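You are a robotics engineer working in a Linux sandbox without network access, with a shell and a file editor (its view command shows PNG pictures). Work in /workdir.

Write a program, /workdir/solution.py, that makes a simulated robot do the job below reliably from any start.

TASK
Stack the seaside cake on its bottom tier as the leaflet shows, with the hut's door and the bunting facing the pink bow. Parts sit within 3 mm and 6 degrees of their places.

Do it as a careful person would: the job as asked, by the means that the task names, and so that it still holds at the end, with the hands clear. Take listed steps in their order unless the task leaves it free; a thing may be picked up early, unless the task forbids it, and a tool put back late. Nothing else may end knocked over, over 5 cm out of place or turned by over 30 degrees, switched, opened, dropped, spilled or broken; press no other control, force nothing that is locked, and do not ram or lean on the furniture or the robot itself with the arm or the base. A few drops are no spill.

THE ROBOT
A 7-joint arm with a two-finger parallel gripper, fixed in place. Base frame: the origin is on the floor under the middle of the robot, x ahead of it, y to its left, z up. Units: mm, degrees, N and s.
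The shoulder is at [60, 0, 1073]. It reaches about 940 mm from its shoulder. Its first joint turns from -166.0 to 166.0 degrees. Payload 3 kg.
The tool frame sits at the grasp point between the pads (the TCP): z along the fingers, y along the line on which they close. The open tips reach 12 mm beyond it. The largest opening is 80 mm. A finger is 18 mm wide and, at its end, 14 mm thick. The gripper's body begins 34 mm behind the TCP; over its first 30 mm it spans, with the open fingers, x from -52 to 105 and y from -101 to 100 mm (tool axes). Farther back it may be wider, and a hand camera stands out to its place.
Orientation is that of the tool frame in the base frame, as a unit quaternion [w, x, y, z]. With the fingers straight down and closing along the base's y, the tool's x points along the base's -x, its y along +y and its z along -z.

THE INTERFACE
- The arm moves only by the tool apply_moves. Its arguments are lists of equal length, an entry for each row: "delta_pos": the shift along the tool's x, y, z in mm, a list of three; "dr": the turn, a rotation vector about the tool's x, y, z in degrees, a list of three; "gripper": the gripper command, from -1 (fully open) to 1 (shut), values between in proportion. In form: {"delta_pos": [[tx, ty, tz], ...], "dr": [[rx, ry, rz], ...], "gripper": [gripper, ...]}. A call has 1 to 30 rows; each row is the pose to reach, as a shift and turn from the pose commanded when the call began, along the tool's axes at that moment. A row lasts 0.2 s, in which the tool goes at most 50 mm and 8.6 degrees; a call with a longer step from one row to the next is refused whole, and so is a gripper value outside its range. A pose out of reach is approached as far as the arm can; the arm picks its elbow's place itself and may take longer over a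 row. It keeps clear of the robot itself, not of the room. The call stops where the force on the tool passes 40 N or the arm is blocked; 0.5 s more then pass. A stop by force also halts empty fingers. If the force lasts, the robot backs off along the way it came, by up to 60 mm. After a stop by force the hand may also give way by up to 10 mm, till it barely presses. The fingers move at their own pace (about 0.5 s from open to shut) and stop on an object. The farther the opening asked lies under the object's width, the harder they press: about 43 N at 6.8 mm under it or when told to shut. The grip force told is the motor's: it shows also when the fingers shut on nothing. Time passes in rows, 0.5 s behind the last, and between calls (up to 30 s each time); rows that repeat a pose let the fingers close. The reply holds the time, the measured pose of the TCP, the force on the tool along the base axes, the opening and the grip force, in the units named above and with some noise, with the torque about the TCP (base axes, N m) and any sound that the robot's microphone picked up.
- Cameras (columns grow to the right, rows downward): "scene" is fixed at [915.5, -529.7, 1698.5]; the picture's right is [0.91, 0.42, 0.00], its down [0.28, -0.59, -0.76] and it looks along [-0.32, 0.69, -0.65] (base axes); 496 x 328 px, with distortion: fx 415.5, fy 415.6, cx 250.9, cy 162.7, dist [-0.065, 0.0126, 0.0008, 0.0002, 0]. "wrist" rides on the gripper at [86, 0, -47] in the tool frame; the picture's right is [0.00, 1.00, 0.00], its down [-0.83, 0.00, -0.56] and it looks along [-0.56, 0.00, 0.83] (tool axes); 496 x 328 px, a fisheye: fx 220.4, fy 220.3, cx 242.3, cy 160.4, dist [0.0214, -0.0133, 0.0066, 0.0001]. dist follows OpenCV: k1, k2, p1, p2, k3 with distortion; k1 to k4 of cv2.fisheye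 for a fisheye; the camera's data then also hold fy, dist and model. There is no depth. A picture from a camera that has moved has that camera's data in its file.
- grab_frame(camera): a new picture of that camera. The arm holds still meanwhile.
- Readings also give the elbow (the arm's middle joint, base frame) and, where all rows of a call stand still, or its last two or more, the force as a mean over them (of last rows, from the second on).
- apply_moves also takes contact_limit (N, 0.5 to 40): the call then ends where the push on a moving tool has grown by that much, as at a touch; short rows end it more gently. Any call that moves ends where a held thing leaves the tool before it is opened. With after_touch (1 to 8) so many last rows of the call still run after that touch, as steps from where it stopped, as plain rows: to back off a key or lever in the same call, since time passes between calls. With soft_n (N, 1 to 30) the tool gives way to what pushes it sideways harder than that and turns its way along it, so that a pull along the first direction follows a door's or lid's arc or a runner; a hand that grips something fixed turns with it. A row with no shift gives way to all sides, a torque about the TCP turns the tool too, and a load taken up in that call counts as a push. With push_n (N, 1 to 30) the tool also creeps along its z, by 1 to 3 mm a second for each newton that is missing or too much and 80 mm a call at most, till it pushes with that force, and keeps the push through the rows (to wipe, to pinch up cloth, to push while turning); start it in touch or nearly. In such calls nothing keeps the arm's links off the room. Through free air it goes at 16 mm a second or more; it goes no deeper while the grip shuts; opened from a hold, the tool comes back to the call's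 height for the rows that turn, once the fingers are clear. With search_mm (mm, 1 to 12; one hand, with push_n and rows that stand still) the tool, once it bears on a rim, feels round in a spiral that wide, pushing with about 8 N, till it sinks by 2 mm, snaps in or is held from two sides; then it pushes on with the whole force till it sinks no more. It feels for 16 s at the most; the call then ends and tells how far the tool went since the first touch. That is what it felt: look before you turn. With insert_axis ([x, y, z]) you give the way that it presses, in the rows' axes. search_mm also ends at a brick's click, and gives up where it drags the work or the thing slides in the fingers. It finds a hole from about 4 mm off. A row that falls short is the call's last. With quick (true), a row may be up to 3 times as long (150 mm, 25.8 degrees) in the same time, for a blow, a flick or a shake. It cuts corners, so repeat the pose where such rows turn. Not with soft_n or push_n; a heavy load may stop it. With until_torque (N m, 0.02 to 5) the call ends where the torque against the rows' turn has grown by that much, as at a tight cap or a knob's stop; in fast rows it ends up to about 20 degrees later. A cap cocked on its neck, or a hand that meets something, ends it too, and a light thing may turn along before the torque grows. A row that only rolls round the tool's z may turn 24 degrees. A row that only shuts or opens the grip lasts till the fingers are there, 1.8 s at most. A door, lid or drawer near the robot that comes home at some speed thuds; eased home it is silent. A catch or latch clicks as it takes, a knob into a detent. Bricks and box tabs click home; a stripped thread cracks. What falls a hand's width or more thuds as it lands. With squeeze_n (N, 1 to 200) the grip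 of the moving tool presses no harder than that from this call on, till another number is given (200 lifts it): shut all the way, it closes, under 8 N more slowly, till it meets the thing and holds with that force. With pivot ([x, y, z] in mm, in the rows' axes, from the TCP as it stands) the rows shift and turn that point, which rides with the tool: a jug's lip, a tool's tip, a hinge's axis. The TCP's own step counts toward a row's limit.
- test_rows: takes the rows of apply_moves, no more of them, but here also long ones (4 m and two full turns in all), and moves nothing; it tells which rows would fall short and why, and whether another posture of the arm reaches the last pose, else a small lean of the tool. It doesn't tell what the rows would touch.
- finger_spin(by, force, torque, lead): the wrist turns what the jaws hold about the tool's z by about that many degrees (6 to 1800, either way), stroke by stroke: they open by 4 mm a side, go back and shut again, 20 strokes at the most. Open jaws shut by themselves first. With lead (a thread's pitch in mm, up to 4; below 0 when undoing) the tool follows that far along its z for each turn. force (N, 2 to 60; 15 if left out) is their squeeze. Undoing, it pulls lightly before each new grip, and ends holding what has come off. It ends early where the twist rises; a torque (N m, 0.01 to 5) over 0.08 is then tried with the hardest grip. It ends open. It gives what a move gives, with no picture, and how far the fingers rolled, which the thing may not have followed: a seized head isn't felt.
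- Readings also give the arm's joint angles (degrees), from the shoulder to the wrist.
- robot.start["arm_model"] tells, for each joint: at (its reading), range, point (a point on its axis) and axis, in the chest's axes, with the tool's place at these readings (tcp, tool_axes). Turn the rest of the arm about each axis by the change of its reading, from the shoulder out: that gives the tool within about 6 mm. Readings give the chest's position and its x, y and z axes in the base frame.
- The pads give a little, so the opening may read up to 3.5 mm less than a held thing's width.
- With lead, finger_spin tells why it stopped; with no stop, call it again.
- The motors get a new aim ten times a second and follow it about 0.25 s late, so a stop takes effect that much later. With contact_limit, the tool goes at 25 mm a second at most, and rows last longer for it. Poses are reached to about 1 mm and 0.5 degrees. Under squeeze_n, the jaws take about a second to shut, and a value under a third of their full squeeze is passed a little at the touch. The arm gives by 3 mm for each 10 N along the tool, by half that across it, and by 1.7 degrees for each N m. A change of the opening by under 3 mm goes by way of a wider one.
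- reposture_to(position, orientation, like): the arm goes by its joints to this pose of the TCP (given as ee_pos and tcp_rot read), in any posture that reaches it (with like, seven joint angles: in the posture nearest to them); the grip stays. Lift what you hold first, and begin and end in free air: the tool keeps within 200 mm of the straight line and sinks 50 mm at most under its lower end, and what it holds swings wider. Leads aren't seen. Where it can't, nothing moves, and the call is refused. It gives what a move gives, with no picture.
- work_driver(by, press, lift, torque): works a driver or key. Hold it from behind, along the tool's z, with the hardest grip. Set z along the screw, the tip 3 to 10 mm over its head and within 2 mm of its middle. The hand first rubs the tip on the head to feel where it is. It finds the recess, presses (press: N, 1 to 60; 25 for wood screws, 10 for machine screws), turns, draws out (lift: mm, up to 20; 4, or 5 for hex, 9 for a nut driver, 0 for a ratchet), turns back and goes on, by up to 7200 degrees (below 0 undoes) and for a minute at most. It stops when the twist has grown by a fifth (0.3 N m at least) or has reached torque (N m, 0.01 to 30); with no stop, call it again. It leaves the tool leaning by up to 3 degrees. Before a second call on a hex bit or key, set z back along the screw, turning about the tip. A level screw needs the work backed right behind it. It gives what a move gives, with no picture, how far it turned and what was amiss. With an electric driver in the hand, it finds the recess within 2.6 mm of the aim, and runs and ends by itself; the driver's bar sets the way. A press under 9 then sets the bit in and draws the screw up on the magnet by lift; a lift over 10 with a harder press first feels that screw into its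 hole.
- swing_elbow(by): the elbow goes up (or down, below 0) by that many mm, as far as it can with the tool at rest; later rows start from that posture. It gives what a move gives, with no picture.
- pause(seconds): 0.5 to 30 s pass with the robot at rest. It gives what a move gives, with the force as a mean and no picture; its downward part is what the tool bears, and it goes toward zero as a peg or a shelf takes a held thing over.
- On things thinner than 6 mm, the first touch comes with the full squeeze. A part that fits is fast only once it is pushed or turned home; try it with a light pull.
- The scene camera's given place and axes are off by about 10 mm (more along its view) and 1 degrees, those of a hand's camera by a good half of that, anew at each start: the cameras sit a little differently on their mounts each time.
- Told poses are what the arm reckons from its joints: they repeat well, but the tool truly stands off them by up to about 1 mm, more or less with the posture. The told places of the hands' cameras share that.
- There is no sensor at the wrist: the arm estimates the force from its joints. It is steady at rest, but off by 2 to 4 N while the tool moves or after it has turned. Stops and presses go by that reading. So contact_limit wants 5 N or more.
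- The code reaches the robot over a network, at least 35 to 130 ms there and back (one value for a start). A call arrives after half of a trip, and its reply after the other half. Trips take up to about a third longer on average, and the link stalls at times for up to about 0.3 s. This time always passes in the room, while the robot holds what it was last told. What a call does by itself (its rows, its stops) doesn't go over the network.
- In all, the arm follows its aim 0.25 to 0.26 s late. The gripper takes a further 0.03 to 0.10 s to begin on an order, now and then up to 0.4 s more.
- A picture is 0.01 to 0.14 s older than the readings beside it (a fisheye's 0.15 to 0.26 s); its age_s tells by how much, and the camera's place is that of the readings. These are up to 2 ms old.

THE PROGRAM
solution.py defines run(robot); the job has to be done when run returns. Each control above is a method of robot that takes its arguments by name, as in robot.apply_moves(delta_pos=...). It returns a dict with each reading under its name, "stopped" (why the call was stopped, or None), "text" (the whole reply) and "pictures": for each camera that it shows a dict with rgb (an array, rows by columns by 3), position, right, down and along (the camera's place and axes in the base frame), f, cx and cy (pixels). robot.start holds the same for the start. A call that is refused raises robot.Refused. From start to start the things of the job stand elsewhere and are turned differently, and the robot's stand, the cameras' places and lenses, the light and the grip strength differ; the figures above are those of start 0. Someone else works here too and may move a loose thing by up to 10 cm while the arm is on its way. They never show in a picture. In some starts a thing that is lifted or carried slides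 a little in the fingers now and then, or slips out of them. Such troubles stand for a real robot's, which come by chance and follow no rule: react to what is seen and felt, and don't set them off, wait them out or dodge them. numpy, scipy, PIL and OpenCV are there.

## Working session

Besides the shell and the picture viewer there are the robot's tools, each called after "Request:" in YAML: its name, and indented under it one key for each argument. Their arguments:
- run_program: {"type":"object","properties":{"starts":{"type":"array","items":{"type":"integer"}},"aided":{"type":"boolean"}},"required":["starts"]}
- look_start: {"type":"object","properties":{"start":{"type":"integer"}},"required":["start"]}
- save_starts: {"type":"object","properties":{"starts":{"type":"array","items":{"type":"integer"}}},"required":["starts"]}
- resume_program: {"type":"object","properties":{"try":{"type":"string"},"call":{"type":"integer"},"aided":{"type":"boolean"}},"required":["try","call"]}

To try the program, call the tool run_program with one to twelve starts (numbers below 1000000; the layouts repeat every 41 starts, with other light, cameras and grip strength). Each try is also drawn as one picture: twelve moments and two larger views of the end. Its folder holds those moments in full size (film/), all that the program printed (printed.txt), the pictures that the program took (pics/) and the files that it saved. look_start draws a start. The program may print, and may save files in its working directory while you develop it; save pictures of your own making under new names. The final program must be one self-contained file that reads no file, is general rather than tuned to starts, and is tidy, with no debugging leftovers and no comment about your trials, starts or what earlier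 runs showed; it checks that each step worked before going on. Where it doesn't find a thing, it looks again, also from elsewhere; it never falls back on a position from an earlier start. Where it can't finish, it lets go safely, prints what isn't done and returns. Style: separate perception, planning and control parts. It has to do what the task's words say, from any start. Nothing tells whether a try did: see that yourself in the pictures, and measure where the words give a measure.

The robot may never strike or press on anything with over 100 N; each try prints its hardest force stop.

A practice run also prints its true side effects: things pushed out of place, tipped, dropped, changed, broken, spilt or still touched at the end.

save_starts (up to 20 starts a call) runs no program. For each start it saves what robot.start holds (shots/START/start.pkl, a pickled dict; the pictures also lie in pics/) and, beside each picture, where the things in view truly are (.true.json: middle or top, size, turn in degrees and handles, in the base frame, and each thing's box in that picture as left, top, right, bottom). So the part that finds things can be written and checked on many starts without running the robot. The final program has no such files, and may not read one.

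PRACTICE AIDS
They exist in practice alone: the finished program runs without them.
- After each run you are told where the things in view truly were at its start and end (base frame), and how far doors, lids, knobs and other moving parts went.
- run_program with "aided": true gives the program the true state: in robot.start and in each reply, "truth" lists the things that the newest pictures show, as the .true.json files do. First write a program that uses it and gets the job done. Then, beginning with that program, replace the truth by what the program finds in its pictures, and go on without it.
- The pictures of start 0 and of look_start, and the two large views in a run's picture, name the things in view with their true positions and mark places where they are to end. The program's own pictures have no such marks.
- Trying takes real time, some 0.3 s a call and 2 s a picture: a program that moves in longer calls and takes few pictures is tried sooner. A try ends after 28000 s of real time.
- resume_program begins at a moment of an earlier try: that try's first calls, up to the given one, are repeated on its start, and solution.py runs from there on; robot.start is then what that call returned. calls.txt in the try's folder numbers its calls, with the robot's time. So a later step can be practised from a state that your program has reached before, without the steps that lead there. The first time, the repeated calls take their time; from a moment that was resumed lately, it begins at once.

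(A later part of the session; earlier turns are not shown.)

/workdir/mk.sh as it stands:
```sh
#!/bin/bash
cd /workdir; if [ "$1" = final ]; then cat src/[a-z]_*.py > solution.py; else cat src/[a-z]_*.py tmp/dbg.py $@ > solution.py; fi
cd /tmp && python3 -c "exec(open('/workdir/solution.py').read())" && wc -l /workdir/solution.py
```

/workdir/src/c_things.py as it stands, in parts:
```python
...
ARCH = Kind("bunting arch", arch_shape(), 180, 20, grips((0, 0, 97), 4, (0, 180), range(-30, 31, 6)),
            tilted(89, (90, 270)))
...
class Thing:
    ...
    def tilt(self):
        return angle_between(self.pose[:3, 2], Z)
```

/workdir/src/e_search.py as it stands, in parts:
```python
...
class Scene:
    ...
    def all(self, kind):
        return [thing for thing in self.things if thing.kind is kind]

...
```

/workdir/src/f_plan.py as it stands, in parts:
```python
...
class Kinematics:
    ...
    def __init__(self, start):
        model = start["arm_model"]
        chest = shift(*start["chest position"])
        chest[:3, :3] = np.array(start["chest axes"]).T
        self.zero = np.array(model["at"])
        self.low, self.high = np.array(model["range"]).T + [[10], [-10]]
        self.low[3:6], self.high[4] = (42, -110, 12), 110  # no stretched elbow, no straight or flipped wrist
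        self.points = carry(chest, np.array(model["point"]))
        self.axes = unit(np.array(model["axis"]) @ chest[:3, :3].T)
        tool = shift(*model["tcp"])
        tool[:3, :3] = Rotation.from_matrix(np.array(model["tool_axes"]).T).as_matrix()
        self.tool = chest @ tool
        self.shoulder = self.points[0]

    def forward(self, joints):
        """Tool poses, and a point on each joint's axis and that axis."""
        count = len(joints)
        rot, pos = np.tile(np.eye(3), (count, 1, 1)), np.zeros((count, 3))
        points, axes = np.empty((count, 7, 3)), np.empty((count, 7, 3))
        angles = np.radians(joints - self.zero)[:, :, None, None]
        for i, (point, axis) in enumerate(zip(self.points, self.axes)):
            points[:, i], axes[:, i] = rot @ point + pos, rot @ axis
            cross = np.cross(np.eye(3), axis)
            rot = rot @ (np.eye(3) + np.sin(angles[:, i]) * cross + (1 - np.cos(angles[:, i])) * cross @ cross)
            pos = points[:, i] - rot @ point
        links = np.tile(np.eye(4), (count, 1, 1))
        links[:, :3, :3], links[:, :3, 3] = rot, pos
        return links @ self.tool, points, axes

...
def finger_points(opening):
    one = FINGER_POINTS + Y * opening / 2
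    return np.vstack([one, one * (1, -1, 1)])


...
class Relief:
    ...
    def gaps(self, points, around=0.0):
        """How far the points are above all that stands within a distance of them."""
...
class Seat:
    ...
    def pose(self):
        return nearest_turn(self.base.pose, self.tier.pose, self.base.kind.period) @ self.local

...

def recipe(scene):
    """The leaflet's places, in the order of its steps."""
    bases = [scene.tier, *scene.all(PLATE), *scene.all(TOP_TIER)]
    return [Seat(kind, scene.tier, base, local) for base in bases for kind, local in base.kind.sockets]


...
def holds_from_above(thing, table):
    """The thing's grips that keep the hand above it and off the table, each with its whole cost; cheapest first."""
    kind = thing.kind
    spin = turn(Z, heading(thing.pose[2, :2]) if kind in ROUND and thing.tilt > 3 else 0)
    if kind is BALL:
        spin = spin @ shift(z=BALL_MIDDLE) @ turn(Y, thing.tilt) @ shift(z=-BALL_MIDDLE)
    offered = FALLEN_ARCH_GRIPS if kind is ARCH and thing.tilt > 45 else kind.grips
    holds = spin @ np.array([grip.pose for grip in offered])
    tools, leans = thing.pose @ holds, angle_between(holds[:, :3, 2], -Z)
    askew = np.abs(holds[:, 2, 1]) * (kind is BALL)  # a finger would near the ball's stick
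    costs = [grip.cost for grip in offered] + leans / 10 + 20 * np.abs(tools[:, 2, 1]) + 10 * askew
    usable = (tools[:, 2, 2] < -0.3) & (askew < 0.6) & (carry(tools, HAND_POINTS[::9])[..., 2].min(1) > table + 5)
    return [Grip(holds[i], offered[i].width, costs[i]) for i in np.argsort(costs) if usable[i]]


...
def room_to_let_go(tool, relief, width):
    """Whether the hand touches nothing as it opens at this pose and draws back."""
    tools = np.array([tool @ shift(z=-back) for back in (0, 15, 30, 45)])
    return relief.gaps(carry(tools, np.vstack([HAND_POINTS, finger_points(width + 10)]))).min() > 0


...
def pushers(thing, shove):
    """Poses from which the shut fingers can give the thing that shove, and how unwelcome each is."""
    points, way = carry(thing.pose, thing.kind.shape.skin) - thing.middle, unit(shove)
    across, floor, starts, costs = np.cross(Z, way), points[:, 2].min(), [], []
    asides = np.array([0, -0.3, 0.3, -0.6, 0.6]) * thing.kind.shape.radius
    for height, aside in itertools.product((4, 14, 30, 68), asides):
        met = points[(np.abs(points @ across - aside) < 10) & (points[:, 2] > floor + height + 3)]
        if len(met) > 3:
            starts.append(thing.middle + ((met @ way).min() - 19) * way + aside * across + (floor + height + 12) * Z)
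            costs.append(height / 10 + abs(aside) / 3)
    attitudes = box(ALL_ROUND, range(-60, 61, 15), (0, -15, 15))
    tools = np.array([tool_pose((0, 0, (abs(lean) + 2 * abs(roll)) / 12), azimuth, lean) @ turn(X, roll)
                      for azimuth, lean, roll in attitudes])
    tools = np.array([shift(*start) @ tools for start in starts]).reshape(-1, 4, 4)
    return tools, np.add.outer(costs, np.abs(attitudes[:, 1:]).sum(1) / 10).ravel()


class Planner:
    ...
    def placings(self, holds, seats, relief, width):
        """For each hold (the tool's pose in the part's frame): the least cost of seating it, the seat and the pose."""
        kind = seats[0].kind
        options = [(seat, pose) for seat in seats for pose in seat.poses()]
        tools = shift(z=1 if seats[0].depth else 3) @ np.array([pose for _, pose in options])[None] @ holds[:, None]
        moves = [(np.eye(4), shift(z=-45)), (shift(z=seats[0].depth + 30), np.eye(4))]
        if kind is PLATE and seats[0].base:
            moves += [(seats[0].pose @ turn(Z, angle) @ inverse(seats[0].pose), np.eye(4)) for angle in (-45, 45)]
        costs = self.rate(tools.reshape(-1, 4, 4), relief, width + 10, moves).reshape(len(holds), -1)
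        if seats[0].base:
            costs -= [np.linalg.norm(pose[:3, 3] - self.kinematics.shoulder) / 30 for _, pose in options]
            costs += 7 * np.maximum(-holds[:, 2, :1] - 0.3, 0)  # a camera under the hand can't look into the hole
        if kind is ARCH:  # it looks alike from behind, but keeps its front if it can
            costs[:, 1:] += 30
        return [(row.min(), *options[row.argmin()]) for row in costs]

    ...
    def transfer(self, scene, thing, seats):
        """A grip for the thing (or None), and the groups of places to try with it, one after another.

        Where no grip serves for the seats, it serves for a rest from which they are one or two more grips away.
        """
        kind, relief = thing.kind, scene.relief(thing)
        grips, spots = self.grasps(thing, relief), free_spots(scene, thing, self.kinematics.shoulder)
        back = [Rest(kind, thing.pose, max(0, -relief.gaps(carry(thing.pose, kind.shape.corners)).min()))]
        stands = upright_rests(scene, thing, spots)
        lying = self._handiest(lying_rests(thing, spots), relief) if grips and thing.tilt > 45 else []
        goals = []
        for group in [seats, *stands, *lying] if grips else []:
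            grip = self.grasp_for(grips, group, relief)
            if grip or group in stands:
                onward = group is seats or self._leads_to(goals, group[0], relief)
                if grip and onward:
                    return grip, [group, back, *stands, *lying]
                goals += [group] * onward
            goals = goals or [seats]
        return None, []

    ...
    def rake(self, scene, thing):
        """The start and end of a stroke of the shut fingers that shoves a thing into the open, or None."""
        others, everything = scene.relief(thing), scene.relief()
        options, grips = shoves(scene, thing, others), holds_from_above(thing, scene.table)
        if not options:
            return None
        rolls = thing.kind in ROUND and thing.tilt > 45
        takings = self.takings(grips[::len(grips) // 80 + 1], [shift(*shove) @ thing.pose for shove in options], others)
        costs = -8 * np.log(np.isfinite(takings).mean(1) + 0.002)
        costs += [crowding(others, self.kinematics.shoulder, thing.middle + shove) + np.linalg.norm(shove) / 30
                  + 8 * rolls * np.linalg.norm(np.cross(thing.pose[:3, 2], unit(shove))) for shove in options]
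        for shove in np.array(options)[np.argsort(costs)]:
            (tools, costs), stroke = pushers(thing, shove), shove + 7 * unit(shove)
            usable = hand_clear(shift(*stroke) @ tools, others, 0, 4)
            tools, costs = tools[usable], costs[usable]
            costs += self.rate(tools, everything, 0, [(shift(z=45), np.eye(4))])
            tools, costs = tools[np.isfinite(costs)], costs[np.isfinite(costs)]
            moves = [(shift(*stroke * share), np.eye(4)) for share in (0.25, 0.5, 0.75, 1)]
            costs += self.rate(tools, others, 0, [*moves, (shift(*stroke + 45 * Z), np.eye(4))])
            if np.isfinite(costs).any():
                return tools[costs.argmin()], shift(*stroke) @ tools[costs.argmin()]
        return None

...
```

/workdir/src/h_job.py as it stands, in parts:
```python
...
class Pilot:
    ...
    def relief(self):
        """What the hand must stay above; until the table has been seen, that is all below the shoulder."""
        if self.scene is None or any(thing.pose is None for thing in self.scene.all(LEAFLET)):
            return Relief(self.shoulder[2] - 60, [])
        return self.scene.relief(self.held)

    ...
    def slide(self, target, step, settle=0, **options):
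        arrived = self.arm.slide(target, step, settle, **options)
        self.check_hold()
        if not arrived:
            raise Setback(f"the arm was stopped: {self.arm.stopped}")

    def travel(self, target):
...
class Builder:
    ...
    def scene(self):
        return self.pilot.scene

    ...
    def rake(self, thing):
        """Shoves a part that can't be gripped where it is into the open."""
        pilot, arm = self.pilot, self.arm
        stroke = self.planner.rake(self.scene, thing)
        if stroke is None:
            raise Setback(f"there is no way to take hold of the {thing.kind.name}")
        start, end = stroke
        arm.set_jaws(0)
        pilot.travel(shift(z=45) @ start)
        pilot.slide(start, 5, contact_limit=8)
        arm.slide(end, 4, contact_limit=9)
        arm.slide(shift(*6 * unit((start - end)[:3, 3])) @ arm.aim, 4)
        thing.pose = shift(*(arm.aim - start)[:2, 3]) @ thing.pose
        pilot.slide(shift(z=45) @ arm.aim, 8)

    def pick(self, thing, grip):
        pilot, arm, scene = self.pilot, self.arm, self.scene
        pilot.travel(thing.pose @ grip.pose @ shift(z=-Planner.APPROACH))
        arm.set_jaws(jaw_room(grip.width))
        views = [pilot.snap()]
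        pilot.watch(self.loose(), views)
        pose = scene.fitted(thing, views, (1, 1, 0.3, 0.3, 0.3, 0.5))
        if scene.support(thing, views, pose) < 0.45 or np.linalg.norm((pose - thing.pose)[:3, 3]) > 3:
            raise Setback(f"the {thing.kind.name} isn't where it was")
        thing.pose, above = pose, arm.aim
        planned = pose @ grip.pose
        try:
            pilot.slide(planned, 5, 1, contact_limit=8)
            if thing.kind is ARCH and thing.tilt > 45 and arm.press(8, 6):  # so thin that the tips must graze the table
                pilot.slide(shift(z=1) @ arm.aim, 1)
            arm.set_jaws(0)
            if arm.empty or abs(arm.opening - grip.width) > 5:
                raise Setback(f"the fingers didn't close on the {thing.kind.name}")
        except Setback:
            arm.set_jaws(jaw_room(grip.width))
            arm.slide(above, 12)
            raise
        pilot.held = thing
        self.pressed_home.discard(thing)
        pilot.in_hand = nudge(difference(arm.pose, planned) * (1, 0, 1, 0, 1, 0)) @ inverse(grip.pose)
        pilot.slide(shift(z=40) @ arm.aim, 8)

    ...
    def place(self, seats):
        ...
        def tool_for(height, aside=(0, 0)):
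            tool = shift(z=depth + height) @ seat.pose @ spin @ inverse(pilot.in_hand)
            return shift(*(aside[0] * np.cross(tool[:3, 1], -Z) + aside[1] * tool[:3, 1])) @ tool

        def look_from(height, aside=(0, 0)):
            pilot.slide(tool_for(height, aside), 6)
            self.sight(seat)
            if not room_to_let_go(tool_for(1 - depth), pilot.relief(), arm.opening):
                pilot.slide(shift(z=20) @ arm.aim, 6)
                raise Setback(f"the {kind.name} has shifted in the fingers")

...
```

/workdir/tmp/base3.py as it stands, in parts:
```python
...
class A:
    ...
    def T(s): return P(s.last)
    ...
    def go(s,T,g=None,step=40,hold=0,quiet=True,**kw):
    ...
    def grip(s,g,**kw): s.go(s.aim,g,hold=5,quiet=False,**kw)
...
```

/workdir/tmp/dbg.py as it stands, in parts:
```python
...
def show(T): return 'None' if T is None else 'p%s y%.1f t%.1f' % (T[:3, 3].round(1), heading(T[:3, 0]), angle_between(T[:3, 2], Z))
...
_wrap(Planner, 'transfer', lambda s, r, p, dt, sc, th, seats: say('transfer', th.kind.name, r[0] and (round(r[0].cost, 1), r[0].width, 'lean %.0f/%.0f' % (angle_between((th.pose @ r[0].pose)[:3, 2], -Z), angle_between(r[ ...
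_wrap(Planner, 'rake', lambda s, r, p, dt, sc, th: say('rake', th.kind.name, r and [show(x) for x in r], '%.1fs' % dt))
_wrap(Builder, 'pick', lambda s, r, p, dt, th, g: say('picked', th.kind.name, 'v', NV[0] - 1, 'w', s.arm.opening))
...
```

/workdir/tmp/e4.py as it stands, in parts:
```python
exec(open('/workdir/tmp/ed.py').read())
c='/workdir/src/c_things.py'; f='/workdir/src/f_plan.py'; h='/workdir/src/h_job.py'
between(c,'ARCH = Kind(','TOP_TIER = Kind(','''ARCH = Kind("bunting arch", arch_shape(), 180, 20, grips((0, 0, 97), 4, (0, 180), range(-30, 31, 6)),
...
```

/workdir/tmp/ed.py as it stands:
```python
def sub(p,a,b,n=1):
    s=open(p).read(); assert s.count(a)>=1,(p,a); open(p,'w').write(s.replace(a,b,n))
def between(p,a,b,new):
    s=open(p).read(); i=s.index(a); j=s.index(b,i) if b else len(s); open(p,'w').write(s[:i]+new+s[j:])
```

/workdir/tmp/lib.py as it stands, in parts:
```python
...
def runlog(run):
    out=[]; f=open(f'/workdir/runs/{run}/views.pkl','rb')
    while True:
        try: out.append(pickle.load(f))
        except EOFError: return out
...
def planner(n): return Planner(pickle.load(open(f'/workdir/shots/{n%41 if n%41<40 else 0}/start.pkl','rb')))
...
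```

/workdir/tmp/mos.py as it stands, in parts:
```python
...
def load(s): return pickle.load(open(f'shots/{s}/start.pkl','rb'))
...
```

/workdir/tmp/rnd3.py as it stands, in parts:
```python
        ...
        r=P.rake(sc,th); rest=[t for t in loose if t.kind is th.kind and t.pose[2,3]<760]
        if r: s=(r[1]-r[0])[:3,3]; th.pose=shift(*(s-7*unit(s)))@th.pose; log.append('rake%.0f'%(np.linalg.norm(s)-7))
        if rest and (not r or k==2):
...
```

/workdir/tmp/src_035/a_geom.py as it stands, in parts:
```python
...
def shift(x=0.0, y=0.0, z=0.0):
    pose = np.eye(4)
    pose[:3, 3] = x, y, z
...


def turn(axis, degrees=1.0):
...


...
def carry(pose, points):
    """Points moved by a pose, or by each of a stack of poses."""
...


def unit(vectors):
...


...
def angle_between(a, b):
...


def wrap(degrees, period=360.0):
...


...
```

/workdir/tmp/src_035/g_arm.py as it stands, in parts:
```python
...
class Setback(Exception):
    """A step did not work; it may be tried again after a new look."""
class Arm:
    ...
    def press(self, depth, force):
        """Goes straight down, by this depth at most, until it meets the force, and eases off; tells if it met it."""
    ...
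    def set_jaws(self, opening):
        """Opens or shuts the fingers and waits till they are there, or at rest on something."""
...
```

Request:
run_program:
  starts: [322,324]
  aided: true

```text
start 322: the program ran to its end; ended at 2376 s after 1021 calls; force stops 0; side effects: none; picture: runs/037_start322/film.png
truly, at the start (base frame, mm): bottom tier middle [311.0, 553.0, 780.0], turned -55.0 degrees; cake pillar middle [25.0, 629.0, 801.0], turned -45.0 degrees; cake pillar middle [70.0, 584.0, 801.0], turned -45.0 degrees; cake pillar middle [70.0, 675.0, 801.0], turned -45.0 degrees; cake pillar middle [116.0, 629.0, 801.0], turned -45.0 degrees; separator plate middle [152.0, 788.0, 763.0], turned 32.0 degrees; top tier middle [587.0, 348.0, 796.0], turned 126.0 degrees; beach hut middle [403.0, 181.0, 775.0], turned 99.0 degrees; beach ball middle [603.0, 535.0, 762.0], turned 35.0 degrees; bunting arch middle [446.0, 326.0, 799.0], turned -45.0 degrees
truly, at the end (base frame, mm): bottom tier middle [311.0, 553.0, 780.0], turned -55.0 degrees; cake pillar middle [25.0, 629.0, 801.0], turned -45.0 degrees; cake pillar middle [70.0, 584.0, 801.0], turned -45.0 degrees; cake pillar middle [70.0, 675.0, 801.0], turned -45.0 degrees; cake pillar middle [116.0, 629.0, 801.0], turned -45.0 degrees; separator plate middle [152.0, 788.0, 763.0], turned 32.0 degrees; top tier middle [587.0, 348.0, 796.0], turned 126.0 degrees; beach hut middle [403.0, 181.0, 775.0], turned 99.0 degrees; beach ball middle [603.0, 535.0, 762.0], turned 35.0 degrees; bunting arch middle [590.0, 90.0, 743.0], turned -168.0 degrees
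lean 60 w 72.8 lift 0 sq 20 went 5.3 True w0 71.8 71.8 held 6 89
lean 42 w 72.8 lift 1 sq 20 went 5.1 True w0 71.8 71.8 held 6 90
lean 42 w 4.8 lift 1 sq 20 went 5.1 True w0 3.8 3.8 held 6 89
lean 42 w 72.8 lift 1 sq 7 went 5.2 True w0 72.5 72.5 held 6 89
lean 60 w 72.8 lift 1 sq 7 went 4.8 True w0 72.0 72.0 held 6 89
lean 60 w 72.8 lift 1 sq 7 went 4.9 True w0 72.2 72.2 held 6 89
lean 60 w 4.8 lift 0 sq 20 went 5.2 True w0 3.8 3.8 held 6 89
lean 42 w 72.8 lift 0 sq 20 went 4.5 True w0 71.8 71.8 held 6 89
lean 42 w 4.8 lift 0 sq 7 went 4.9 True w0 4.2 4.2 held 6 90
lean 42 w 72.8 lift 0 sq 7 went 4.4 True w0 72.2 72.2 held 6 89
lean 60 w 4.8 lift 0 sq 7 went 4.6 True w0 4.0 4.0 held 6 89
lean 60 w 4.8 lift 1 sq 7 went 4.3 True w0 4.0 4.0 held 6 89
lean 42 w 4.8 lift 1 sq 7 went 3.9 True w0 4.2 4.2 held 6 90
lean 42 w 72.8 lift 1 sq 7 went 4.7 True w0 72.5 72.5 held 6 89
lean 60 w 4.8 lift 1 sq 20 went 4.5 True w0 3.8 3.8 held 6 90
lean 60 w 72.8 lift 1 sq 20 went 4.5 True w0 71.8 71.8 held 6 89
lean 60 w 72.8 lift 0 sq 7 went 4.9 True w0 72.0 72.0 held 6 89
lean 60 w 4.8 lift 0 sq 20 went 4.3 True w0 3.8 3.8 held 6 89
lean 42 w 4.8 lift 1 sq 20 went 4.8 True w0 3.8 3.8 held 6 89
lean 60 w 4.8 lift 1 sq 7 went 5.0 True w0 4.2 4.4 held 6 90
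lean 60 w 72.8 lift 1 sq 20 went 5.2 True w0 71.8 71.8 held 6 89
lean 42 w 4.8 lift 0 sq 20 went 4.4 True w0 3.8 3.8 held 6 90
lean 42 w 72.8 lift 1 sq 20 went 4.5 True w0 71.8 71.8 held 6 89
lean 60 w 4.8 lift 0 sq 7 went 4.9 True w0 4.2 4.2 held 6 89
lean 42 w 4.8 lift 0 sq 7 went 5.4 True w0 4.2 4.2 held 6 89
lean 42 w 72.8 lift 0 sq 20 went 5.0 True w0 71.8 71.8 held 6 89
lean 42 w 72.8 lift 0 sq 7 went 5.1 True w0 72.2 72.2 held 6 89
lean 42 w 4.8 lift 1 sq 7 went 4.9 True w0 4.0 4.0 held 6 89
lean 60 w 4.8 lift 1 sq 20 went 3.5 True w0 3.8 3.8 held 6 90
lean 60 w 72.8 lift 0 sq 20 went 5.2 True w0 71.8 71.8 held 6 89
lean 42 w 4.8 lift 0 sq 20 went 5.2 True w0 3.8 3.8 held 6 90
lean 60 w 72.8 lift 0 sq 7 went 5.1 True w0 72.5 72.5 held 6 89

start 324: the program ran to its end; ended at 2353 s after 1023 calls; force stops 0; side effects: none; picture: runs/037_start324/film.png
truly, at the start (base frame, mm): bottom tier middle [499.0, 284.0, 780.0], turned 62.0 degrees; cake pillar middle [308.0, 417.0, 801.0], turned -45.0 degrees; cake pillar middle [354.0, 372.0, 801.0], turned -45.0 degrees; cake pillar middle [354.0, 462.0, 801.0], turned -45.0 degrees; cake pillar middle [399.0, 417.0, 801.0], turned -45.0 degrees; separator plate middle [435.0, 583.0, 763.0], turned 53.0 degrees; top tier middle [884.0, 334.0, 796.0], turned 168.0 degrees; beach hut middle [617.0, 148.0, 775.0], turned -30.0 degrees; beach ball middle [805.0, 107.0, 762.0], turned -112.0 degrees; bunting arch middle [729.0, 114.0, 799.0], turned -45.0 degrees
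truly, at the end (base frame, mm): bottom tier middle [499.0, 284.0, 780.0], turned 62.0 degrees; cake pillar middle [308.0, 417.0, 801.0], turned -45.0 degrees; cake pillar middle [354.0, 372.0, 801.0], turned -45.0 degrees; cake pillar middle [354.0, 462.0, 801.0], turned -45.0 degrees; cake pillar middle [399.0, 417.0, 801.0], turned -45.0 degrees; separator plate middle [435.0, 583.0, 763.0], turned 53.0 degrees; top tier middle [884.0, 334.0, 796.0], turned 168.0 degrees; beach hut middle [617.0, 148.0, 775.0], turned -30.0 degrees; beach ball middle [805.0, 107.0, 762.0], turned -112.0 degrees; bunting arch middle [199.0, 586.0, 743.0], turned -98.0 degrees
lean 42 w 4.8 lift 0 sq 7 went 3.9 True w0 4.2 4.2 held 6 89
lean 60 w 72.8 lift 1 sq 7 went 5.2 True w0 72.4 72.4 held 6 89
lean 60 w 72.8 lift 0 sq 20 went 4.9 True w0 71.6 71.6 held 6 89
lean 42 w 72.8 lift 1 sq 7 went 4.8 True w0 72.0 72.0 held 6 89
lean 42 w 72.8 lift 1 sq 20 went 5.8 True w0 71.8 71.8 held 6 90
lean 60 w 4.8 lift 0 sq 20 went 5.1 True w0 3.6 3.6 held 6 89
lean 60 w 4.8 lift 0 sq 7 went 4.9 True w0 4.2 4.2 held 6 89
lean 60 w 72.8 lift 0 sq 7 went 5.5 True w0 72.0 72.0 held 6 89
lean 42 w 72.8 lift 1 sq 20 went 5.2 True w0 71.8 71.8 held 6 89
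lean 42 w 72.8 lift 0 sq 20 went 5.3 False w0 71.8 71.8 held 6 89
lean 42 w 4.8 lift 0 sq 20 went 5.5 True w0 3.6 3.6 held 6 90
lean 42 w 4.8 lift 1 sq 20 went 5.0 True w0 3.6 3.6 held 6 89
lean 60 w 4.8 lift 1 sq 7 went 4.3 True w0 4.2 4.2 held 6 89
lean 42 w 4.8 lift 0 sq 7 went 4.6 True w0 4.2 4.2 held 6 90
lean 42 w 4.8 lift 1 sq 20 went 5.3 True w0 3.6 3.6 held 6 90
lean 60 w 72.8 lift 1 sq 20 went 5.1 True w0 71.6 71.6 held 6 89
lean 60 w 4.8 lift 0 sq 20 went 5.8 False w0 3.8 3.8 held 6 89
lean 60 w 72.8 lift 1 sq 20 went 5.5 False w0 71.6 71.6 held 6 89
lean 60 w 72.8 lift 0 sq 20 went 5.3 False w0 71.6 71.6 held 6 89
lean 60 w 72.8 lift 1 sq 7 went 6.0 True w0 72.0 72.0 held 6 89
lean 60 w 4.8 lift 0 sq 7 went 3.8 True w0 4.2 4.2 held 6 89
lean 60 w 72.8 lift 0 sq 7 went 5.2 True w0 72.4 72.4 held 6 89
lean 42 w 4.8 lift 1 sq 7 went 4.1 True w0 4.2 4.2 held 6 90
lean 60 w 4.8 lift 1 sq 7 went 3.7 True w0 4.4 4.4 held 6 89
lean 42 w 72.8 lift 0 sq 7 went 5.7 True w0 72.2 72.2 held 6 89
lean 42 w 4.8 lift 0 sq 20 went 5.0 True w0 3.6 3.6 held 6 90
lean 60 w 4.8 lift 1 sq 20 went 5.0 True w0 3.6 3.6 held 6 89
lean 42 w 72.8 lift 0 sq 7 went 5.1 True w0 72.2 72.2 held 6 89
lean 42 w 4.8 lift 1 sq 7 went 4.1 True w0 3.8 4.2 held 6 94
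lean 60 w 4.8 lift 1 sq 20 went 5.1 False w0 3.6 3.6 held 6 89
lean 42 w 72.8 lift 0 sq 20 went 5.1 True w0 71.8 71.8 held 6 89
lean 42 w 72.8 lift 1 sq 7 went 5.0 True w0 72.4 72.4 held 6 89
```

```bash
cd /workdir; cat > tmp/e5.py <<'E'
exec(open('/workdir/tmp/ed.py').read())
c='/workdir/src/c_things.py'; f='/workdir/src/f_plan.py'; h='/workdir/src/h_job.py'
sub(c,'''        return angle_between(self.pose[:3, 2], Z)
''','''        return angle_between(self.pose[:3, 2], Z)

    @property
    def flat(self):
        """Whether it lies so low that the fingertips must graze the table to get at it."""
        return self.kind is ARCH and self.tilt > 45
''')
sub(f,'FALLEN_ARCH_GRIPS if kind is ARCH and thing.tilt > 45 else','FALLEN_ARCH_GRIPS if thing.flat else')
sub(f,'tools = shift(z=1 if seats[0].depth else 3) @ np','tools = shift(z=leeway(seats[0])) @ np')
sub(f,'''def recipe(''','''def leeway(seat):
    """How far above its place a part may be let go."""
    return 1 if seat.depth else 5


def recipe(''')
sub(h,'room_to_let_go(tool_for(1 - depth),','room_to_let_go(tool_for(leeway(seat) - depth),')
between(h,'            if thing.kind is ARCH and thing.tilt > 45','            arm.set_jaws(0)','''            if thing.flat:
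                propped = scene.relief(thing).gaps(carry(planned, finger_points(grip.width + 4))).min() > 7
                arm.press(3 if propped else 9, 9)
''')
between(f,'    for height, aside in itertools.product((4, 14','    attitudes = ','''    for height, aside in itertools.product((3,) if thing.flat else (4, 14, 30, 68), asides):
        met = points[(np.abs(points @ across - aside) < 10) & (points[:, 2] > floor + height + 3 * (not thing.flat))]
        along = np.sort(met @ way)
        for rear in along[np.diff(along, prepend=-np.inf) > 35] if len(met) > 3 else []:
            starts.append(thing.middle + (rear - 19) * way + aside * across + (floor + height + 12) * Z)
            costs.append(height / 10 + abs(aside) / 3)
''')
sub(f,'''"""The start and end of a stroke of the shut fingers that shoves a thing into the open, or None."""''','''"""The start and the shift of a stroke of the shut fingers that shoves a thing into the open, or None."""''')
sub(f,'return tools[costs.argmin()], shift(*stroke) @ tools[costs.argmin()]','return tools[costs.argmin()], stroke')
between(h,'        stroke = self.planner.rake(','        pilot.slide(shift(z=45) @ arm.aim, 8)','''        plan = self.planner.rake(self.scene, thing)
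        if plan is None:
            raise Setback(f"there is no way to take hold of the {thing.kind.name}")
        start, stroke = plan
        arm.set_jaws(0)
        pilot.travel(shift(z=45) @ start)
        pilot.slide(start, 5, contact_limit=8)
        if thing.flat and arm.press(8, 9):
            pilot.slide(shift(z=1.5) @ arm.aim, 1)
        arm.slide(shift(*stroke) @ arm.aim, 4, contact_limit=9)
        arm.slide(shift(*-6 * unit(stroke)) @ arm.aim, 4)
        thing.pose = shift(*(arm.aim - start)[:2, 3]) @ thing.pose
''')
sub('/workdir/tmp/dbg.py',"r and [show(x) for x in r]","r and (show(r[0]), r[1].round())")
for p in ('rnd2','rnd3','v19'):
    s=open('/workdir/tmp/%s.py'%p).read().replace('(r[1]-r[0])[:3,3]','r[1]'); open('/workdir/tmp/%s.py'%p,'w').write(s)
E
python3 tmp/e5.py; export OMP_NUM_THREADS=1; R="_i=Kinematics.__init__
def _n(s,st): _i(s,st); s.low[5]=-15
Kinematics.__init__=_n"; (timeout 560 python3 tmp/rnd3.py "[5002,5005,5011,5017,5020,5024]" "bunting arch" a "$R" > tmp/ra.txt 2>&1 &) ; timeout 560 python3 tmp/rnd3.py "[5028,5029,5038,5042,5045,5052]" "bunting arch" b "$R" > tmp/rb.txt 2>&1; sleep 30; cat tmp/ra.txt tmp/rb.txt; python3 - <<'E'
import pickle; print(pickle.load(open('/workdir/shots/0/start.pkl','rb'))['arm_model']['range'])
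E
```

```text
[(('bunting arch', 'ok'), 6)]
[(('bunting arch', 'ok'), 6)]
[[-164.0, 164.0], [-99.0, 99.0], [-164.0, 164.0], [6.0, 174.0], [-164.0, 164.0], [-33.0, 179.0], [-209.0, 119.0]]
```

```bash
cd /workdir; cat > tmp/e6.py <<'E'
exec(open('/workdir/tmp/ed.py').read())
f='/workdir/src/f_plan.py'
sub(f,'''        self.low[3:6], self.high[4] = (42, -110, 12), 110  # no stretched elbow, no straight or flipped wrist
''','''        self.low[3:5], self.high[4] = (42, -110), 110  # no stretched elbow, no flipped wrist
        self.allow_straight_wrist(False)
''')
sub(f,'''    def forward(self, joints):''','''    def allow_straight_wrist(self, allowed):
        self.low[5] = -15 if allowed else 12

    def forward(self, joints):''')
sub(f,'''        kind, relief = thing.kind, scene.relief(thing)
        grips, spots =''','''        self.kinematics.allow_straight_wrist(thing.flat)  # it can only be seated with the hand leant far out
        kind, relief = thing.kind, scene.relief(thing)
        grips, spots =''')
E
python3 tmp/e6.py; cat > tmp/fin.py <<'E'
import sys; AA=sys.argv[1:]
exec(open('/workdir/tmp/lib.py').read())
rows=[]
for run in sorted(glob.glob('/workdir/runs/'+AA[0])):
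    if 'stacked' not in open(run+'/printed.txt').read(): continue
    run=run.split('/')[-1]; L=runlog(run); T={}
    for d in L[-3:]:
        for t in d['truth'] or []: T[t['name']]=t
    if not all(k in T for k in ('bunting arch','top tier','bottom tier','separator plate')): continue
    c=lambda k: np.array(T[k]['centre'][:2]); R=turn(Z,T['bottom tier']['yaw'])[:2,:2]
    print(run[4:],'plate',((c('separator plate')-c('bottom tier'))@R).round(1),'top',((c('top tier')-c('bottom tier'))@R).round(1),'arch',((c('bunting arch')-c('bottom tier'))@R).round(1),'%.1f'%np.linalg.norm(c('bunting arch')-c('bottom tier')),'on top %.1f'%np.linalg.norm(c('bunting arch')-c('top tier')),'tilt',T['bunting arch']['tilt'],'yaw',wrap(T['bunting arch']['yaw']-T['bottom tier']['yaw'],180))
E
OMP_NUM_THREADS=1 python3 tmp/fin.py '03[456]*'
```

```text
start301 plate [-1.  -0.2] top [-0.8 -1.2] arch [-1.2  0.8] 1.4 on top 2.0 tilt 1 yaw 0.0
start302 plate [-0.5  0.9] top [-0.5  0.9] arch [-0.9 -0.5] 1.0 on top 1.4 tilt 1 yaw 1.0
start303 plate [ 0.7 -0.7] top [0. 0.] arch [-0.   1.4] 1.4 on top 1.4 tilt 2 yaw 0.0
start304 plate [0.8 0.6] top [-0.6  0.8] arch [-0.6  0.8] 1.0 on top 0.0 tilt 0 yaw 0.0
start305 plate [-0.8 -0.5] top [-1.7 -1.1] arch [-1.4  0.3] 1.4 on top 1.4 tilt 1 yaw 0.0
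start306 plate [-1.4  0.4] top [-1.4  0.4] arch [-0.5  0.9] 1.0 on top 1.0 tilt 2 yaw -1.0
start307 plate [0. 0.] top [0. 0.] arch [0. 0.] 0.0 on top 0.0 tilt 0 yaw 0.0
start308 plate [-0.9 -0.4] top [0. 0.] arch [0. 0.] 0.0 on top 0.0 tilt 0 yaw 0.0
start309 plate [ 0.4 -0.9] top [ 0.4 -0.9] arch [ 0.4 -0.9] 1.0 on top 0.0 tilt 0 yaw -1.0
start310 plate [1. 0.] top [1. 0.] arch [ 0. -1.] 1.0 on top 1.4 tilt 2 yaw 0.0
start311 plate [0. 0.] top [0. 0.] arch [0.1 1.4] 1.4 on top 1.4 tilt 1 yaw 0.0
start300 plate [0.9 1.1] top [0.9 1.1] arch [0.7 2.1] 2.2 on top 1.0 tilt 1 yaw -1.0
start301 plate [1.  0.2] top [0.8 1.2] arch [ 1.2 -0.8] 1.4 on top 2.0 tilt 2 yaw 0.0
start304 plate [-0.6  0.8] top [0. 0.] arch [0. 0.] 0.0 on top 0.0 tilt 0 yaw 0.0
start311 plate [-0.6  0.8] top [-1.4  0.1] arch [-1.3  1.6] 2.0 on top 1.4 tilt 1 yaw 0.0
start312 plate [0. 1.] top [1. 1.] arch [1. 1.] 1.4 on top 0.0 tilt 1 yaw 0.0
start313 plate [-1.  0.] top [-1.  0.] arch [-1.  1.] 1.4 on top 1.0 tilt 0 yaw 0.0
start314 plate [ 1.  -0.1] top [ 1.9 -1.1] arch [ 1.9 -2.1] 2.8 on top 1.0 tilt 1 yaw 0.0
start315 plate [0. 0.] top [-1.  -0.1] arch [-0.8 -2.1] 2.2 on top 2.0 tilt 2 yaw -1.0
start316 plate [-0.5  0.9] top [-0.5  0.9] arch [-0.9 -0.5] 1.0 on top 1.4 tilt 1 yaw 0.0
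start318 plate [-0.4 -0.9] top [0. 0.] arch [ 0.2 -2.2] 2.2 on top 2.2 tilt 2 yaw 1.0
start319 plate [ 1.3 -0.5] top [ 1.3 -0.5] arch [ 0.8 -1.8] 2.0 on top 1.4 tilt 2 yaw 0.0
start322 plate [0. 0.] top [0. 0.] arch [0. 0.] 0.0 on top 0.0 tilt 0 yaw 0.0
start324 plate [0.9 0.5] top [1.3 1.8] arch [0.9 0.5] 1.0 on top 1.4 tilt 2 yaw 1.0
start332 plate [-0.9 -0.3] top [-1.3  0.6] arch [-1.6  1.5] 2.2 on top 1.0 tilt 1 yaw 0.0
start333 plate [0. 0.] top [0. 0.] arch [ 0.3 -2. ] 2.0 on top 2.0 tilt 2 yaw -1.0
```

```bash
cd /workdir; ./mk.sh tmp/drop2.py
```

```text
2089 /workdir/solution.py
```

Request:
run_program:
  starts: [320,321,326,329,330,331,339,340]
  aided: true

```text
start 320: the program ran to its end; ended at 690 s after 438 calls; force stops 0; side effects: none; picture: runs/038_start320/film.png
truly, at the start (base frame, mm): bottom tier middle [542.0, 378.0, 780.0], turned -35.0 degrees; cake pillar middle [273.0, 453.0, 801.0], turned -45.0 degrees; cake pillar middle [318.0, 407.0, 801.0], turned -45.0 degrees; cake pillar middle [318.0, 498.0, 801.0], turned -45.0 degrees; cake pillar middle [363.0, 453.0, 801.0], turned -45.0 degrees; separator plate middle [419.0, 582.0, 763.0], turned 145.0 degrees; top tier middle [804.0, 414.0, 796.0], turned -148.0 degrees; beach hut middle [506.0, 148.0, 775.0], turned 6.0 degrees; beach ball middle [376.0, 318.0, 762.0], turned 55.0 degrees; bunting arch middle [694.0, 149.0, 799.0], turned -45.0 degrees
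truly, at the end (base frame, mm): bottom tier middle [543.0, 378.0, 780.0], turned -35.0 degrees; cake pillar middle [596.0, 388.0, 839.0], turned 71.0 degrees; cake pillar middle [491.0, 368.0, 839.0], turned 54.0 degrees; cake pillar middle [553.0, 325.0, 839.0], turned -36.0 degrees; separator plate middle [544.0, 378.0, 911.0], turned 146.0 degrees; top tier middle [803.0, 414.0, 796.0], turned -148.0 degrees; beach hut middle [544.0, 378.0, 839.0], turned -35.0 degrees; beach ball middle [600.0, 339.0, 824.0], turned -19.0 degrees; bunting arch middle [694.0, 149.0, 799.0], turned -45.0 degrees
Setback: the beach hut isn't where it was.
Setback: the separator plate isn't where it was.
Setback: the separator plate isn't where it was.
Setback: the separator plate isn't where it was.
Setback: the separator plate isn't where it was.
Setback: the separator plate isn't where it was.
Not done: top tier, bunting arch.

start 321: the program ran to its end; ended at 1200 s after 719 calls; force stops 0; side effects: none; picture: runs/038_start321/film.png
truly, at the start (base frame, mm): bottom tier middle [150.0, 653.0, 780.0], turned 178.0 degrees; cake pillar middle [-77.0, 463.0, 801.0], turned 0.0 degrees; cake pillar middle [-13.0, 463.0, 801.0], turned 0.0 degrees; cake pillar middle [-77.0, 527.0, 801.0], turned 0.0 degrees; cake pillar middle [-13.0, 527.0, 801.0], turned 0.0 degrees; separator plate middle [-93.0, 688.0, 763.0], turned -80.0 degrees; top tier middle [424.0, 730.0, 796.0], turned -17.0 degrees; beach hut middle [547.0, 404.0, 775.0], turned 67.0 degrees; beach ball middle [543.0, 552.0, 762.0], turned -83.0 degrees; bunting arch middle [435.0, 546.0, 799.0], turned 0.0 degrees
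truly, at the end (base frame, mm): bottom tier middle [150.0, 652.0, 780.0], turned 178.0 degrees; cake pillar middle [113.0, 692.0, 839.0], turned -179.0 degrees; cake pillar middle [111.0, 615.0, 839.0], turned -114.0 degrees; cake pillar middle [187.0, 613.0, 839.0], turned -136.0 degrees; separator plate middle [150.0, 653.0, 911.0], turned 178.0 degrees; top tier middle [149.0, 653.0, 957.0], turned 178.0 degrees; beach hut middle [150.0, 653.0, 839.0], turned 178.0 degrees; beach ball middle [81.0, 655.0, 824.0], turned 118.0 degrees; bunting arch middle [149.0, 654.0, 998.0], turned -2.0 degrees
Setback: the bunting arch slipped out of the fingers.
Setback: the fingers didn't close on the bunting arch.
Setback: the bunting arch isn't where it was.
Setback: the arm didn't arrive: stopped in row 24: the held thing left the tool; the commanded pose is now the measured one.
Setback: the bunting arch slipped out of the fingers.
Setback: the bunting arch slipped out of the fingers.
Setback: the arm didn't arrive: stopped in row 16: the held thing left the tool; the commanded pose is now the measured one.
Setback: the bunting arch slipped out of the fingers.
Setback: the foam block isn't where it was.
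Setback: the foam block isn't where it was.
The cake is stacked.

start 326: the program ran to its end; ended at 781 s after 503 calls; force stops 0; side effects: none; picture: runs/038_start326/film.png
truly, at the start (base frame, mm): bottom tier middle [486.0, 391.0, 780.0], turned -36.0 degrees; cake pillar middle [238.0, 488.0, 801.0], turned -45.0 degrees; cake pillar middle [283.0, 443.0, 801.0], turned -45.0 degrees; cake pillar middle [283.0, 533.0, 801.0], turned -45.0 degrees; cake pillar middle [328.0, 488.0, 801.0], turned -45.0 degrees; separator plate middle [382.0, 648.0, 763.0], turned 55.0 degrees; top tier middle [802.0, 282.0, 796.0], turned 159.0 degrees; beach hut middle [590.0, 293.0, 757.0], turned 14.0 degrees; beach ball middle [491.0, 139.0, 762.0], turned -98.0 degrees; bunting arch middle [658.0, 185.0, 799.0], turned -45.0 degrees
truly, at the end (base frame, mm): bottom tier middle [486.0, 391.0, 780.0], turned -36.0 degrees; cake pillar middle [477.0, 445.0, 839.0], turned -122.0 degrees; cake pillar middle [433.0, 383.0, 839.0], turned 153.0 degrees; cake pillar middle [494.0, 338.0, 839.0], turned 145.0 degrees; separator plate middle [486.0, 392.0, 911.0], turned -125.0 degrees; top tier middle [485.0, 391.0, 957.0], turned 145.0 degrees; beach hut middle [486.0, 392.0, 839.0], turned -36.0 degrees; beach ball middle [542.0, 352.0, 824.0], turned -125.0 degrees; bunting arch middle [609.0, 232.0, 766.0], turned -28.0 degrees
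Setback: the bunting arch slipped out of the fingers.
Setback: there is no clear way for the arm.
Setback: there is no clear way for the arm.
Setback: there is no clear way for the arm.
Setback: there is no clear way for the arm.
Setback: there is no clear way for the arm.
Not done: bunting arch.

start 329: the program ran to its end; ended at 818 s after 528 calls; force stops 0; side effects: none; picture: runs/038_start329/film.png
truly, at the start (base frame, mm): bottom tier middle [595.0, 303.0, 780.0], turned -55.0 degrees; cake pillar middle [308.0, 417.0, 801.0], turned -45.0 degrees; cake pillar middle [354.0, 372.0, 801.0], turned -45.0 degrees; cake pillar middle [354.0, 462.0, 801.0], turned -45.0 degrees; cake pillar middle [399.0, 417.0, 801.0], turned -45.0 degrees; separator plate middle [491.0, 564.0, 763.0], turned 140.0 degrees; top tier middle [908.0, 234.0, 796.0], turned 46.0 degrees; beach hut middle [380.0, 269.0, 775.0], turned 98.0 degrees; beach ball middle [736.0, -36.0, 762.0], turned -107.0 degrees; bunting arch middle [729.0, 114.0, 799.0], turned -45.0 degrees; leaflet middle [596.0, 757.0, 873.0], turned -47.0 degrees
truly, at the end (base frame, mm): bottom tier middle [595.0, 303.0, 780.0], turned -55.0 degrees; cake pillar middle [648.0, 293.0, 839.0], turned -56.0 degrees; cake pillar middle [542.0, 312.0, 839.0], turned -55.0 degrees; cake pillar middle [585.0, 250.0, 839.0], turned -53.0 degrees; separator plate middle [595.0, 303.0, 911.0], turned 124.0 degrees; top tier middle [595.0, 302.0, 957.0], turned -56.0 degrees; beach hut middle [595.0, 303.0, 839.0], turned -55.0 degrees; beach ball middle [634.0, 247.0, 824.0], turned -130.0 degrees; bunting arch middle [596.0, 302.0, 998.0], turned -56.0 degrees
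Setback: the separator plate slipped out of the fingers.
Setback: the separator plate isn't where it was.
Setback: the separator plate isn't where it was.
Setback: the bunting arch slipped out of the fingers.
The cake is stacked.

start 330: the program ran to its end; ended at 812 s after 524 calls; force stops 0; side effects: none; picture: runs/038_start330/film.png
truly, at the start (base frame, mm): bottom tier middle [315.0, 569.0, 780.0], turned -39.0 degrees; cake pillar middle [25.0, 629.0, 801.0], turned -45.0 degrees; cake pillar middle [71.0, 584.0, 801.0], turned -45.0 degrees; cake pillar middle [71.0, 675.0, 801.0], turned -45.0 degrees; cake pillar middle [116.0, 629.0, 801.0], turned -45.0 degrees; separator plate middle [232.0, 798.0, 763.0], turned -126.0 degrees; top tier middle [545.0, 420.0, 796.0], turned -149.0 degrees; beach hut middle [386.0, 190.0, 775.0], turned 120.0 degrees; beach ball middle [461.0, 649.0, 762.0], turned -66.0 degrees; bunting arch middle [446.0, 326.0, 799.0], turned -45.0 degrees
truly, at the end (base frame, mm): bottom tier middle [315.0, 568.0, 780.0], turned -39.0 degrees; cake pillar middle [369.0, 574.0, 839.0], turned -139.0 degrees; cake pillar middle [321.0, 515.0, 839.0], turned -129.0 degrees; cake pillar middle [262.0, 562.0, 839.0], turned -130.0 degrees; separator plate middle [316.0, 569.0, 911.0], turned 51.0 degrees; top tier middle [316.0, 569.0, 957.0], turned -38.0 degrees; beach hut middle [315.0, 569.0, 839.0], turned -39.0 degrees; beach ball middle [369.0, 525.0, 824.0], turned -129.0 degrees; bunting arch middle [316.0, 568.0, 998.0], turned 142.0 degrees
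Setback: the bunting arch slipped out of the fingers.
Setback: the bunting arch isn't where it was.
The cake is stacked.

start 331: the program ran to its end; ended at 976 s after 586 calls; force stops 0; side effects: sc bunting on the floor; picture: runs/038_start331/film.png
truly, at the start (base frame, mm): bottom tier middle [209.0, 578.0, 780.0], turned -11.0 degrees; cake pillar middle [-27.0, 513.0, 801.0], turned 0.0 degrees; cake pillar middle [37.0, 513.0, 801.0], turned 0.0 degrees; cake pillar middle [-27.0, 577.0, 801.0], turned 0.0 degrees; cake pillar middle [37.0, 577.0, 801.0], turned 0.0 degrees; separator plate middle [-34.0, 695.0, 763.0], turned 4.0 degrees; top tier middle [385.0, 813.0, 796.0], turned 127.0 degrees; beach hut middle [600.0, 487.0, 775.0], turned 3.0 degrees; beach ball middle [397.0, 606.0, 762.0], turned 27.0 degrees; bunting arch middle [485.0, 596.0, 799.0], turned 0.0 degrees
truly, at the end (base frame, mm): bottom tier middle [209.0, 577.0, 780.0], turned -11.0 degrees; cake pillar middle [179.0, 622.0, 839.0], turned -12.0 degrees; cake pillar middle [165.0, 547.0, 839.0], turned 96.0 degrees; cake pillar middle [239.0, 533.0, 839.0], turned 78.0 degrees; separator plate middle [209.0, 578.0, 911.0], turned 169.0 degrees; top tier middle [209.0, 578.0, 957.0], turned 170.0 degrees; beach hut middle [209.0, 577.0, 839.0], turned -11.0 degrees; beach ball middle [277.0, 564.0, 824.0], turned 169.0 degrees; bunting arch middle [-285.0, 601.0, 3.0], turned -122.0 degrees
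Setback: the bunting arch slipped out of the fingers.
Setback: the arm didn't arrive: stopped in row 12: the held thing left the tool; the commanded pose is now the measured one.
Setback: the bunting arch slipped out of the fingers.
Setback: the bunting arch is nowhere to be seen.
Setback: the bunting arch isn't where it was.
Setback: the bunting arch isn't where it was.
Setback: the bunting arch isn't where it was.
Setback: the bunting arch isn't where it was.
Setback: the bunting arch isn't where it was.
Not done: bunting arch.

start 339: the program ran to its end; ended at 1205 s after 721 calls; force stops 0; side effects: none; picture: runs/038_start339/film.png
truly, at the start (base frame, mm): bottom tier middle [636.0, 285.0, 780.0], turned -48.0 degrees; cake pillar middle [379.0, 417.0, 801.0], turned -45.0 degrees; cake pillar middle [424.0, 372.0, 801.0], turned -45.0 degrees; cake pillar middle [424.0, 463.0, 801.0], turned -45.0 degrees; cake pillar middle [469.0, 417.0, 801.0], turned -45.0 degrees; separator plate middle [460.0, 603.0, 763.0], turned -72.0 degrees; top tier middle [910.0, 222.0, 796.0], turned 100.0 degrees; beach hut middle [666.0, 55.0, 775.0], turned 85.0 degrees; beach ball middle [761.0, -21.0, 762.0], turned 88.0 degrees; bunting arch middle [800.0, 114.0, 799.0], turned -45.0 degrees
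truly, at the end (base frame, mm): bottom tier middle [635.0, 285.0, 780.0], turned -48.0 degrees; cake pillar middle [582.0, 288.0, 839.0], turned -56.0 degrees; cake pillar middle [632.0, 231.0, 839.0], turned -51.0 degrees; separator plate middle [636.0, 284.0, 911.0], turned -139.0 degrees; top tier middle [636.0, 285.0, 957.0], turned 131.0 degrees; beach hut middle [635.0, 285.0, 839.0], turned -48.0 degrees; beach ball middle [681.0, 233.0, 824.0], turned -92.0 degrees; bunting arch middle [717.0, 150.0, 755.0], turned -82.0 degrees
Setback: the beach ball isn't where it was.
Setback: the beach ball isn't where it was.
Setback: the bunting arch slipped out of the fingers.
Setback: the bunting arch isn't where it was.
Setback: the bunting arch isn't where it was.
Setback: the bunting arch isn't where it was.
Setback: there is no way to take hold of the bunting arch.
Setback: there is no way to take hold of the bunting arch.
Setback: there is no way to take hold of the bunting arch.
Setback: there is no way to take hold of the bunting arch.
Setback: there is no way to take hold of the bunting arch.
Not done: bunting arch.

start 340: the program ran to its end; ended at 1083 s after 453 calls; force stops 0; side effects: none; picture: runs/038_start340/film.png
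truly, at the start (base frame, mm): bottom tier middle [374.0, 551.0, 780.0], turned -45.0 degrees; cake pillar middle [96.0, 629.0, 801.0], turned -45.0 degrees; cake pillar middle [141.0, 584.0, 801.0], turned -45.0 degrees; cake pillar middle [141.0, 675.0, 801.0], turned -45.0 degrees; cake pillar middle [187.0, 629.0, 801.0], turned -45.0 degrees; separator plate middle [208.0, 815.0, 763.0], turned -145.0 degrees; top tier middle [604.0, 490.0, 796.0], turned -14.0 degrees; beach hut middle [336.0, 377.0, 775.0], turned 160.0 degrees; beach ball middle [628.0, 272.0, 762.0], turned 147.0 degrees; bunting arch middle [517.0, 326.0, 799.0], turned -45.0 degrees
truly, at the end (base frame, mm): bottom tier middle [374.0, 551.0, 780.0], turned -45.0 degrees; cake pillar middle [428.0, 552.0, 839.0], turned -44.0 degrees; cake pillar middle [374.0, 606.0, 839.0], turned -47.0 degrees; cake pillar middle [374.0, 498.0, 839.0], turned -46.0 degrees; cake pillar middle [320.0, 551.0, 839.0], turned -45.0 degrees; separator plate middle [178.0, 945.0, 763.0], turned 175.0 degrees; top tier middle [604.0, 490.0, 796.0], turned -14.0 degrees; beach hut middle [374.0, 552.0, 839.0], turned -45.0 degrees; beach ball middle [423.0, 503.0, 824.0], turned 90.0 degrees; bunting arch middle [517.0, 326.0, 799.0], turned -45.0 degrees
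Setback: the separator plate isn't where it was.
Setback: there is no way to take hold of the separator plate.
Setback: there is no way to take hold of the separator plate.
Setback: there is no way to take hold of the separator plate.
Setback: there is no way to take hold of the separator plate.
Setback: there is no way to take hold of the separator plate.
Not done: separator plate, top tier, bunting arch.
```

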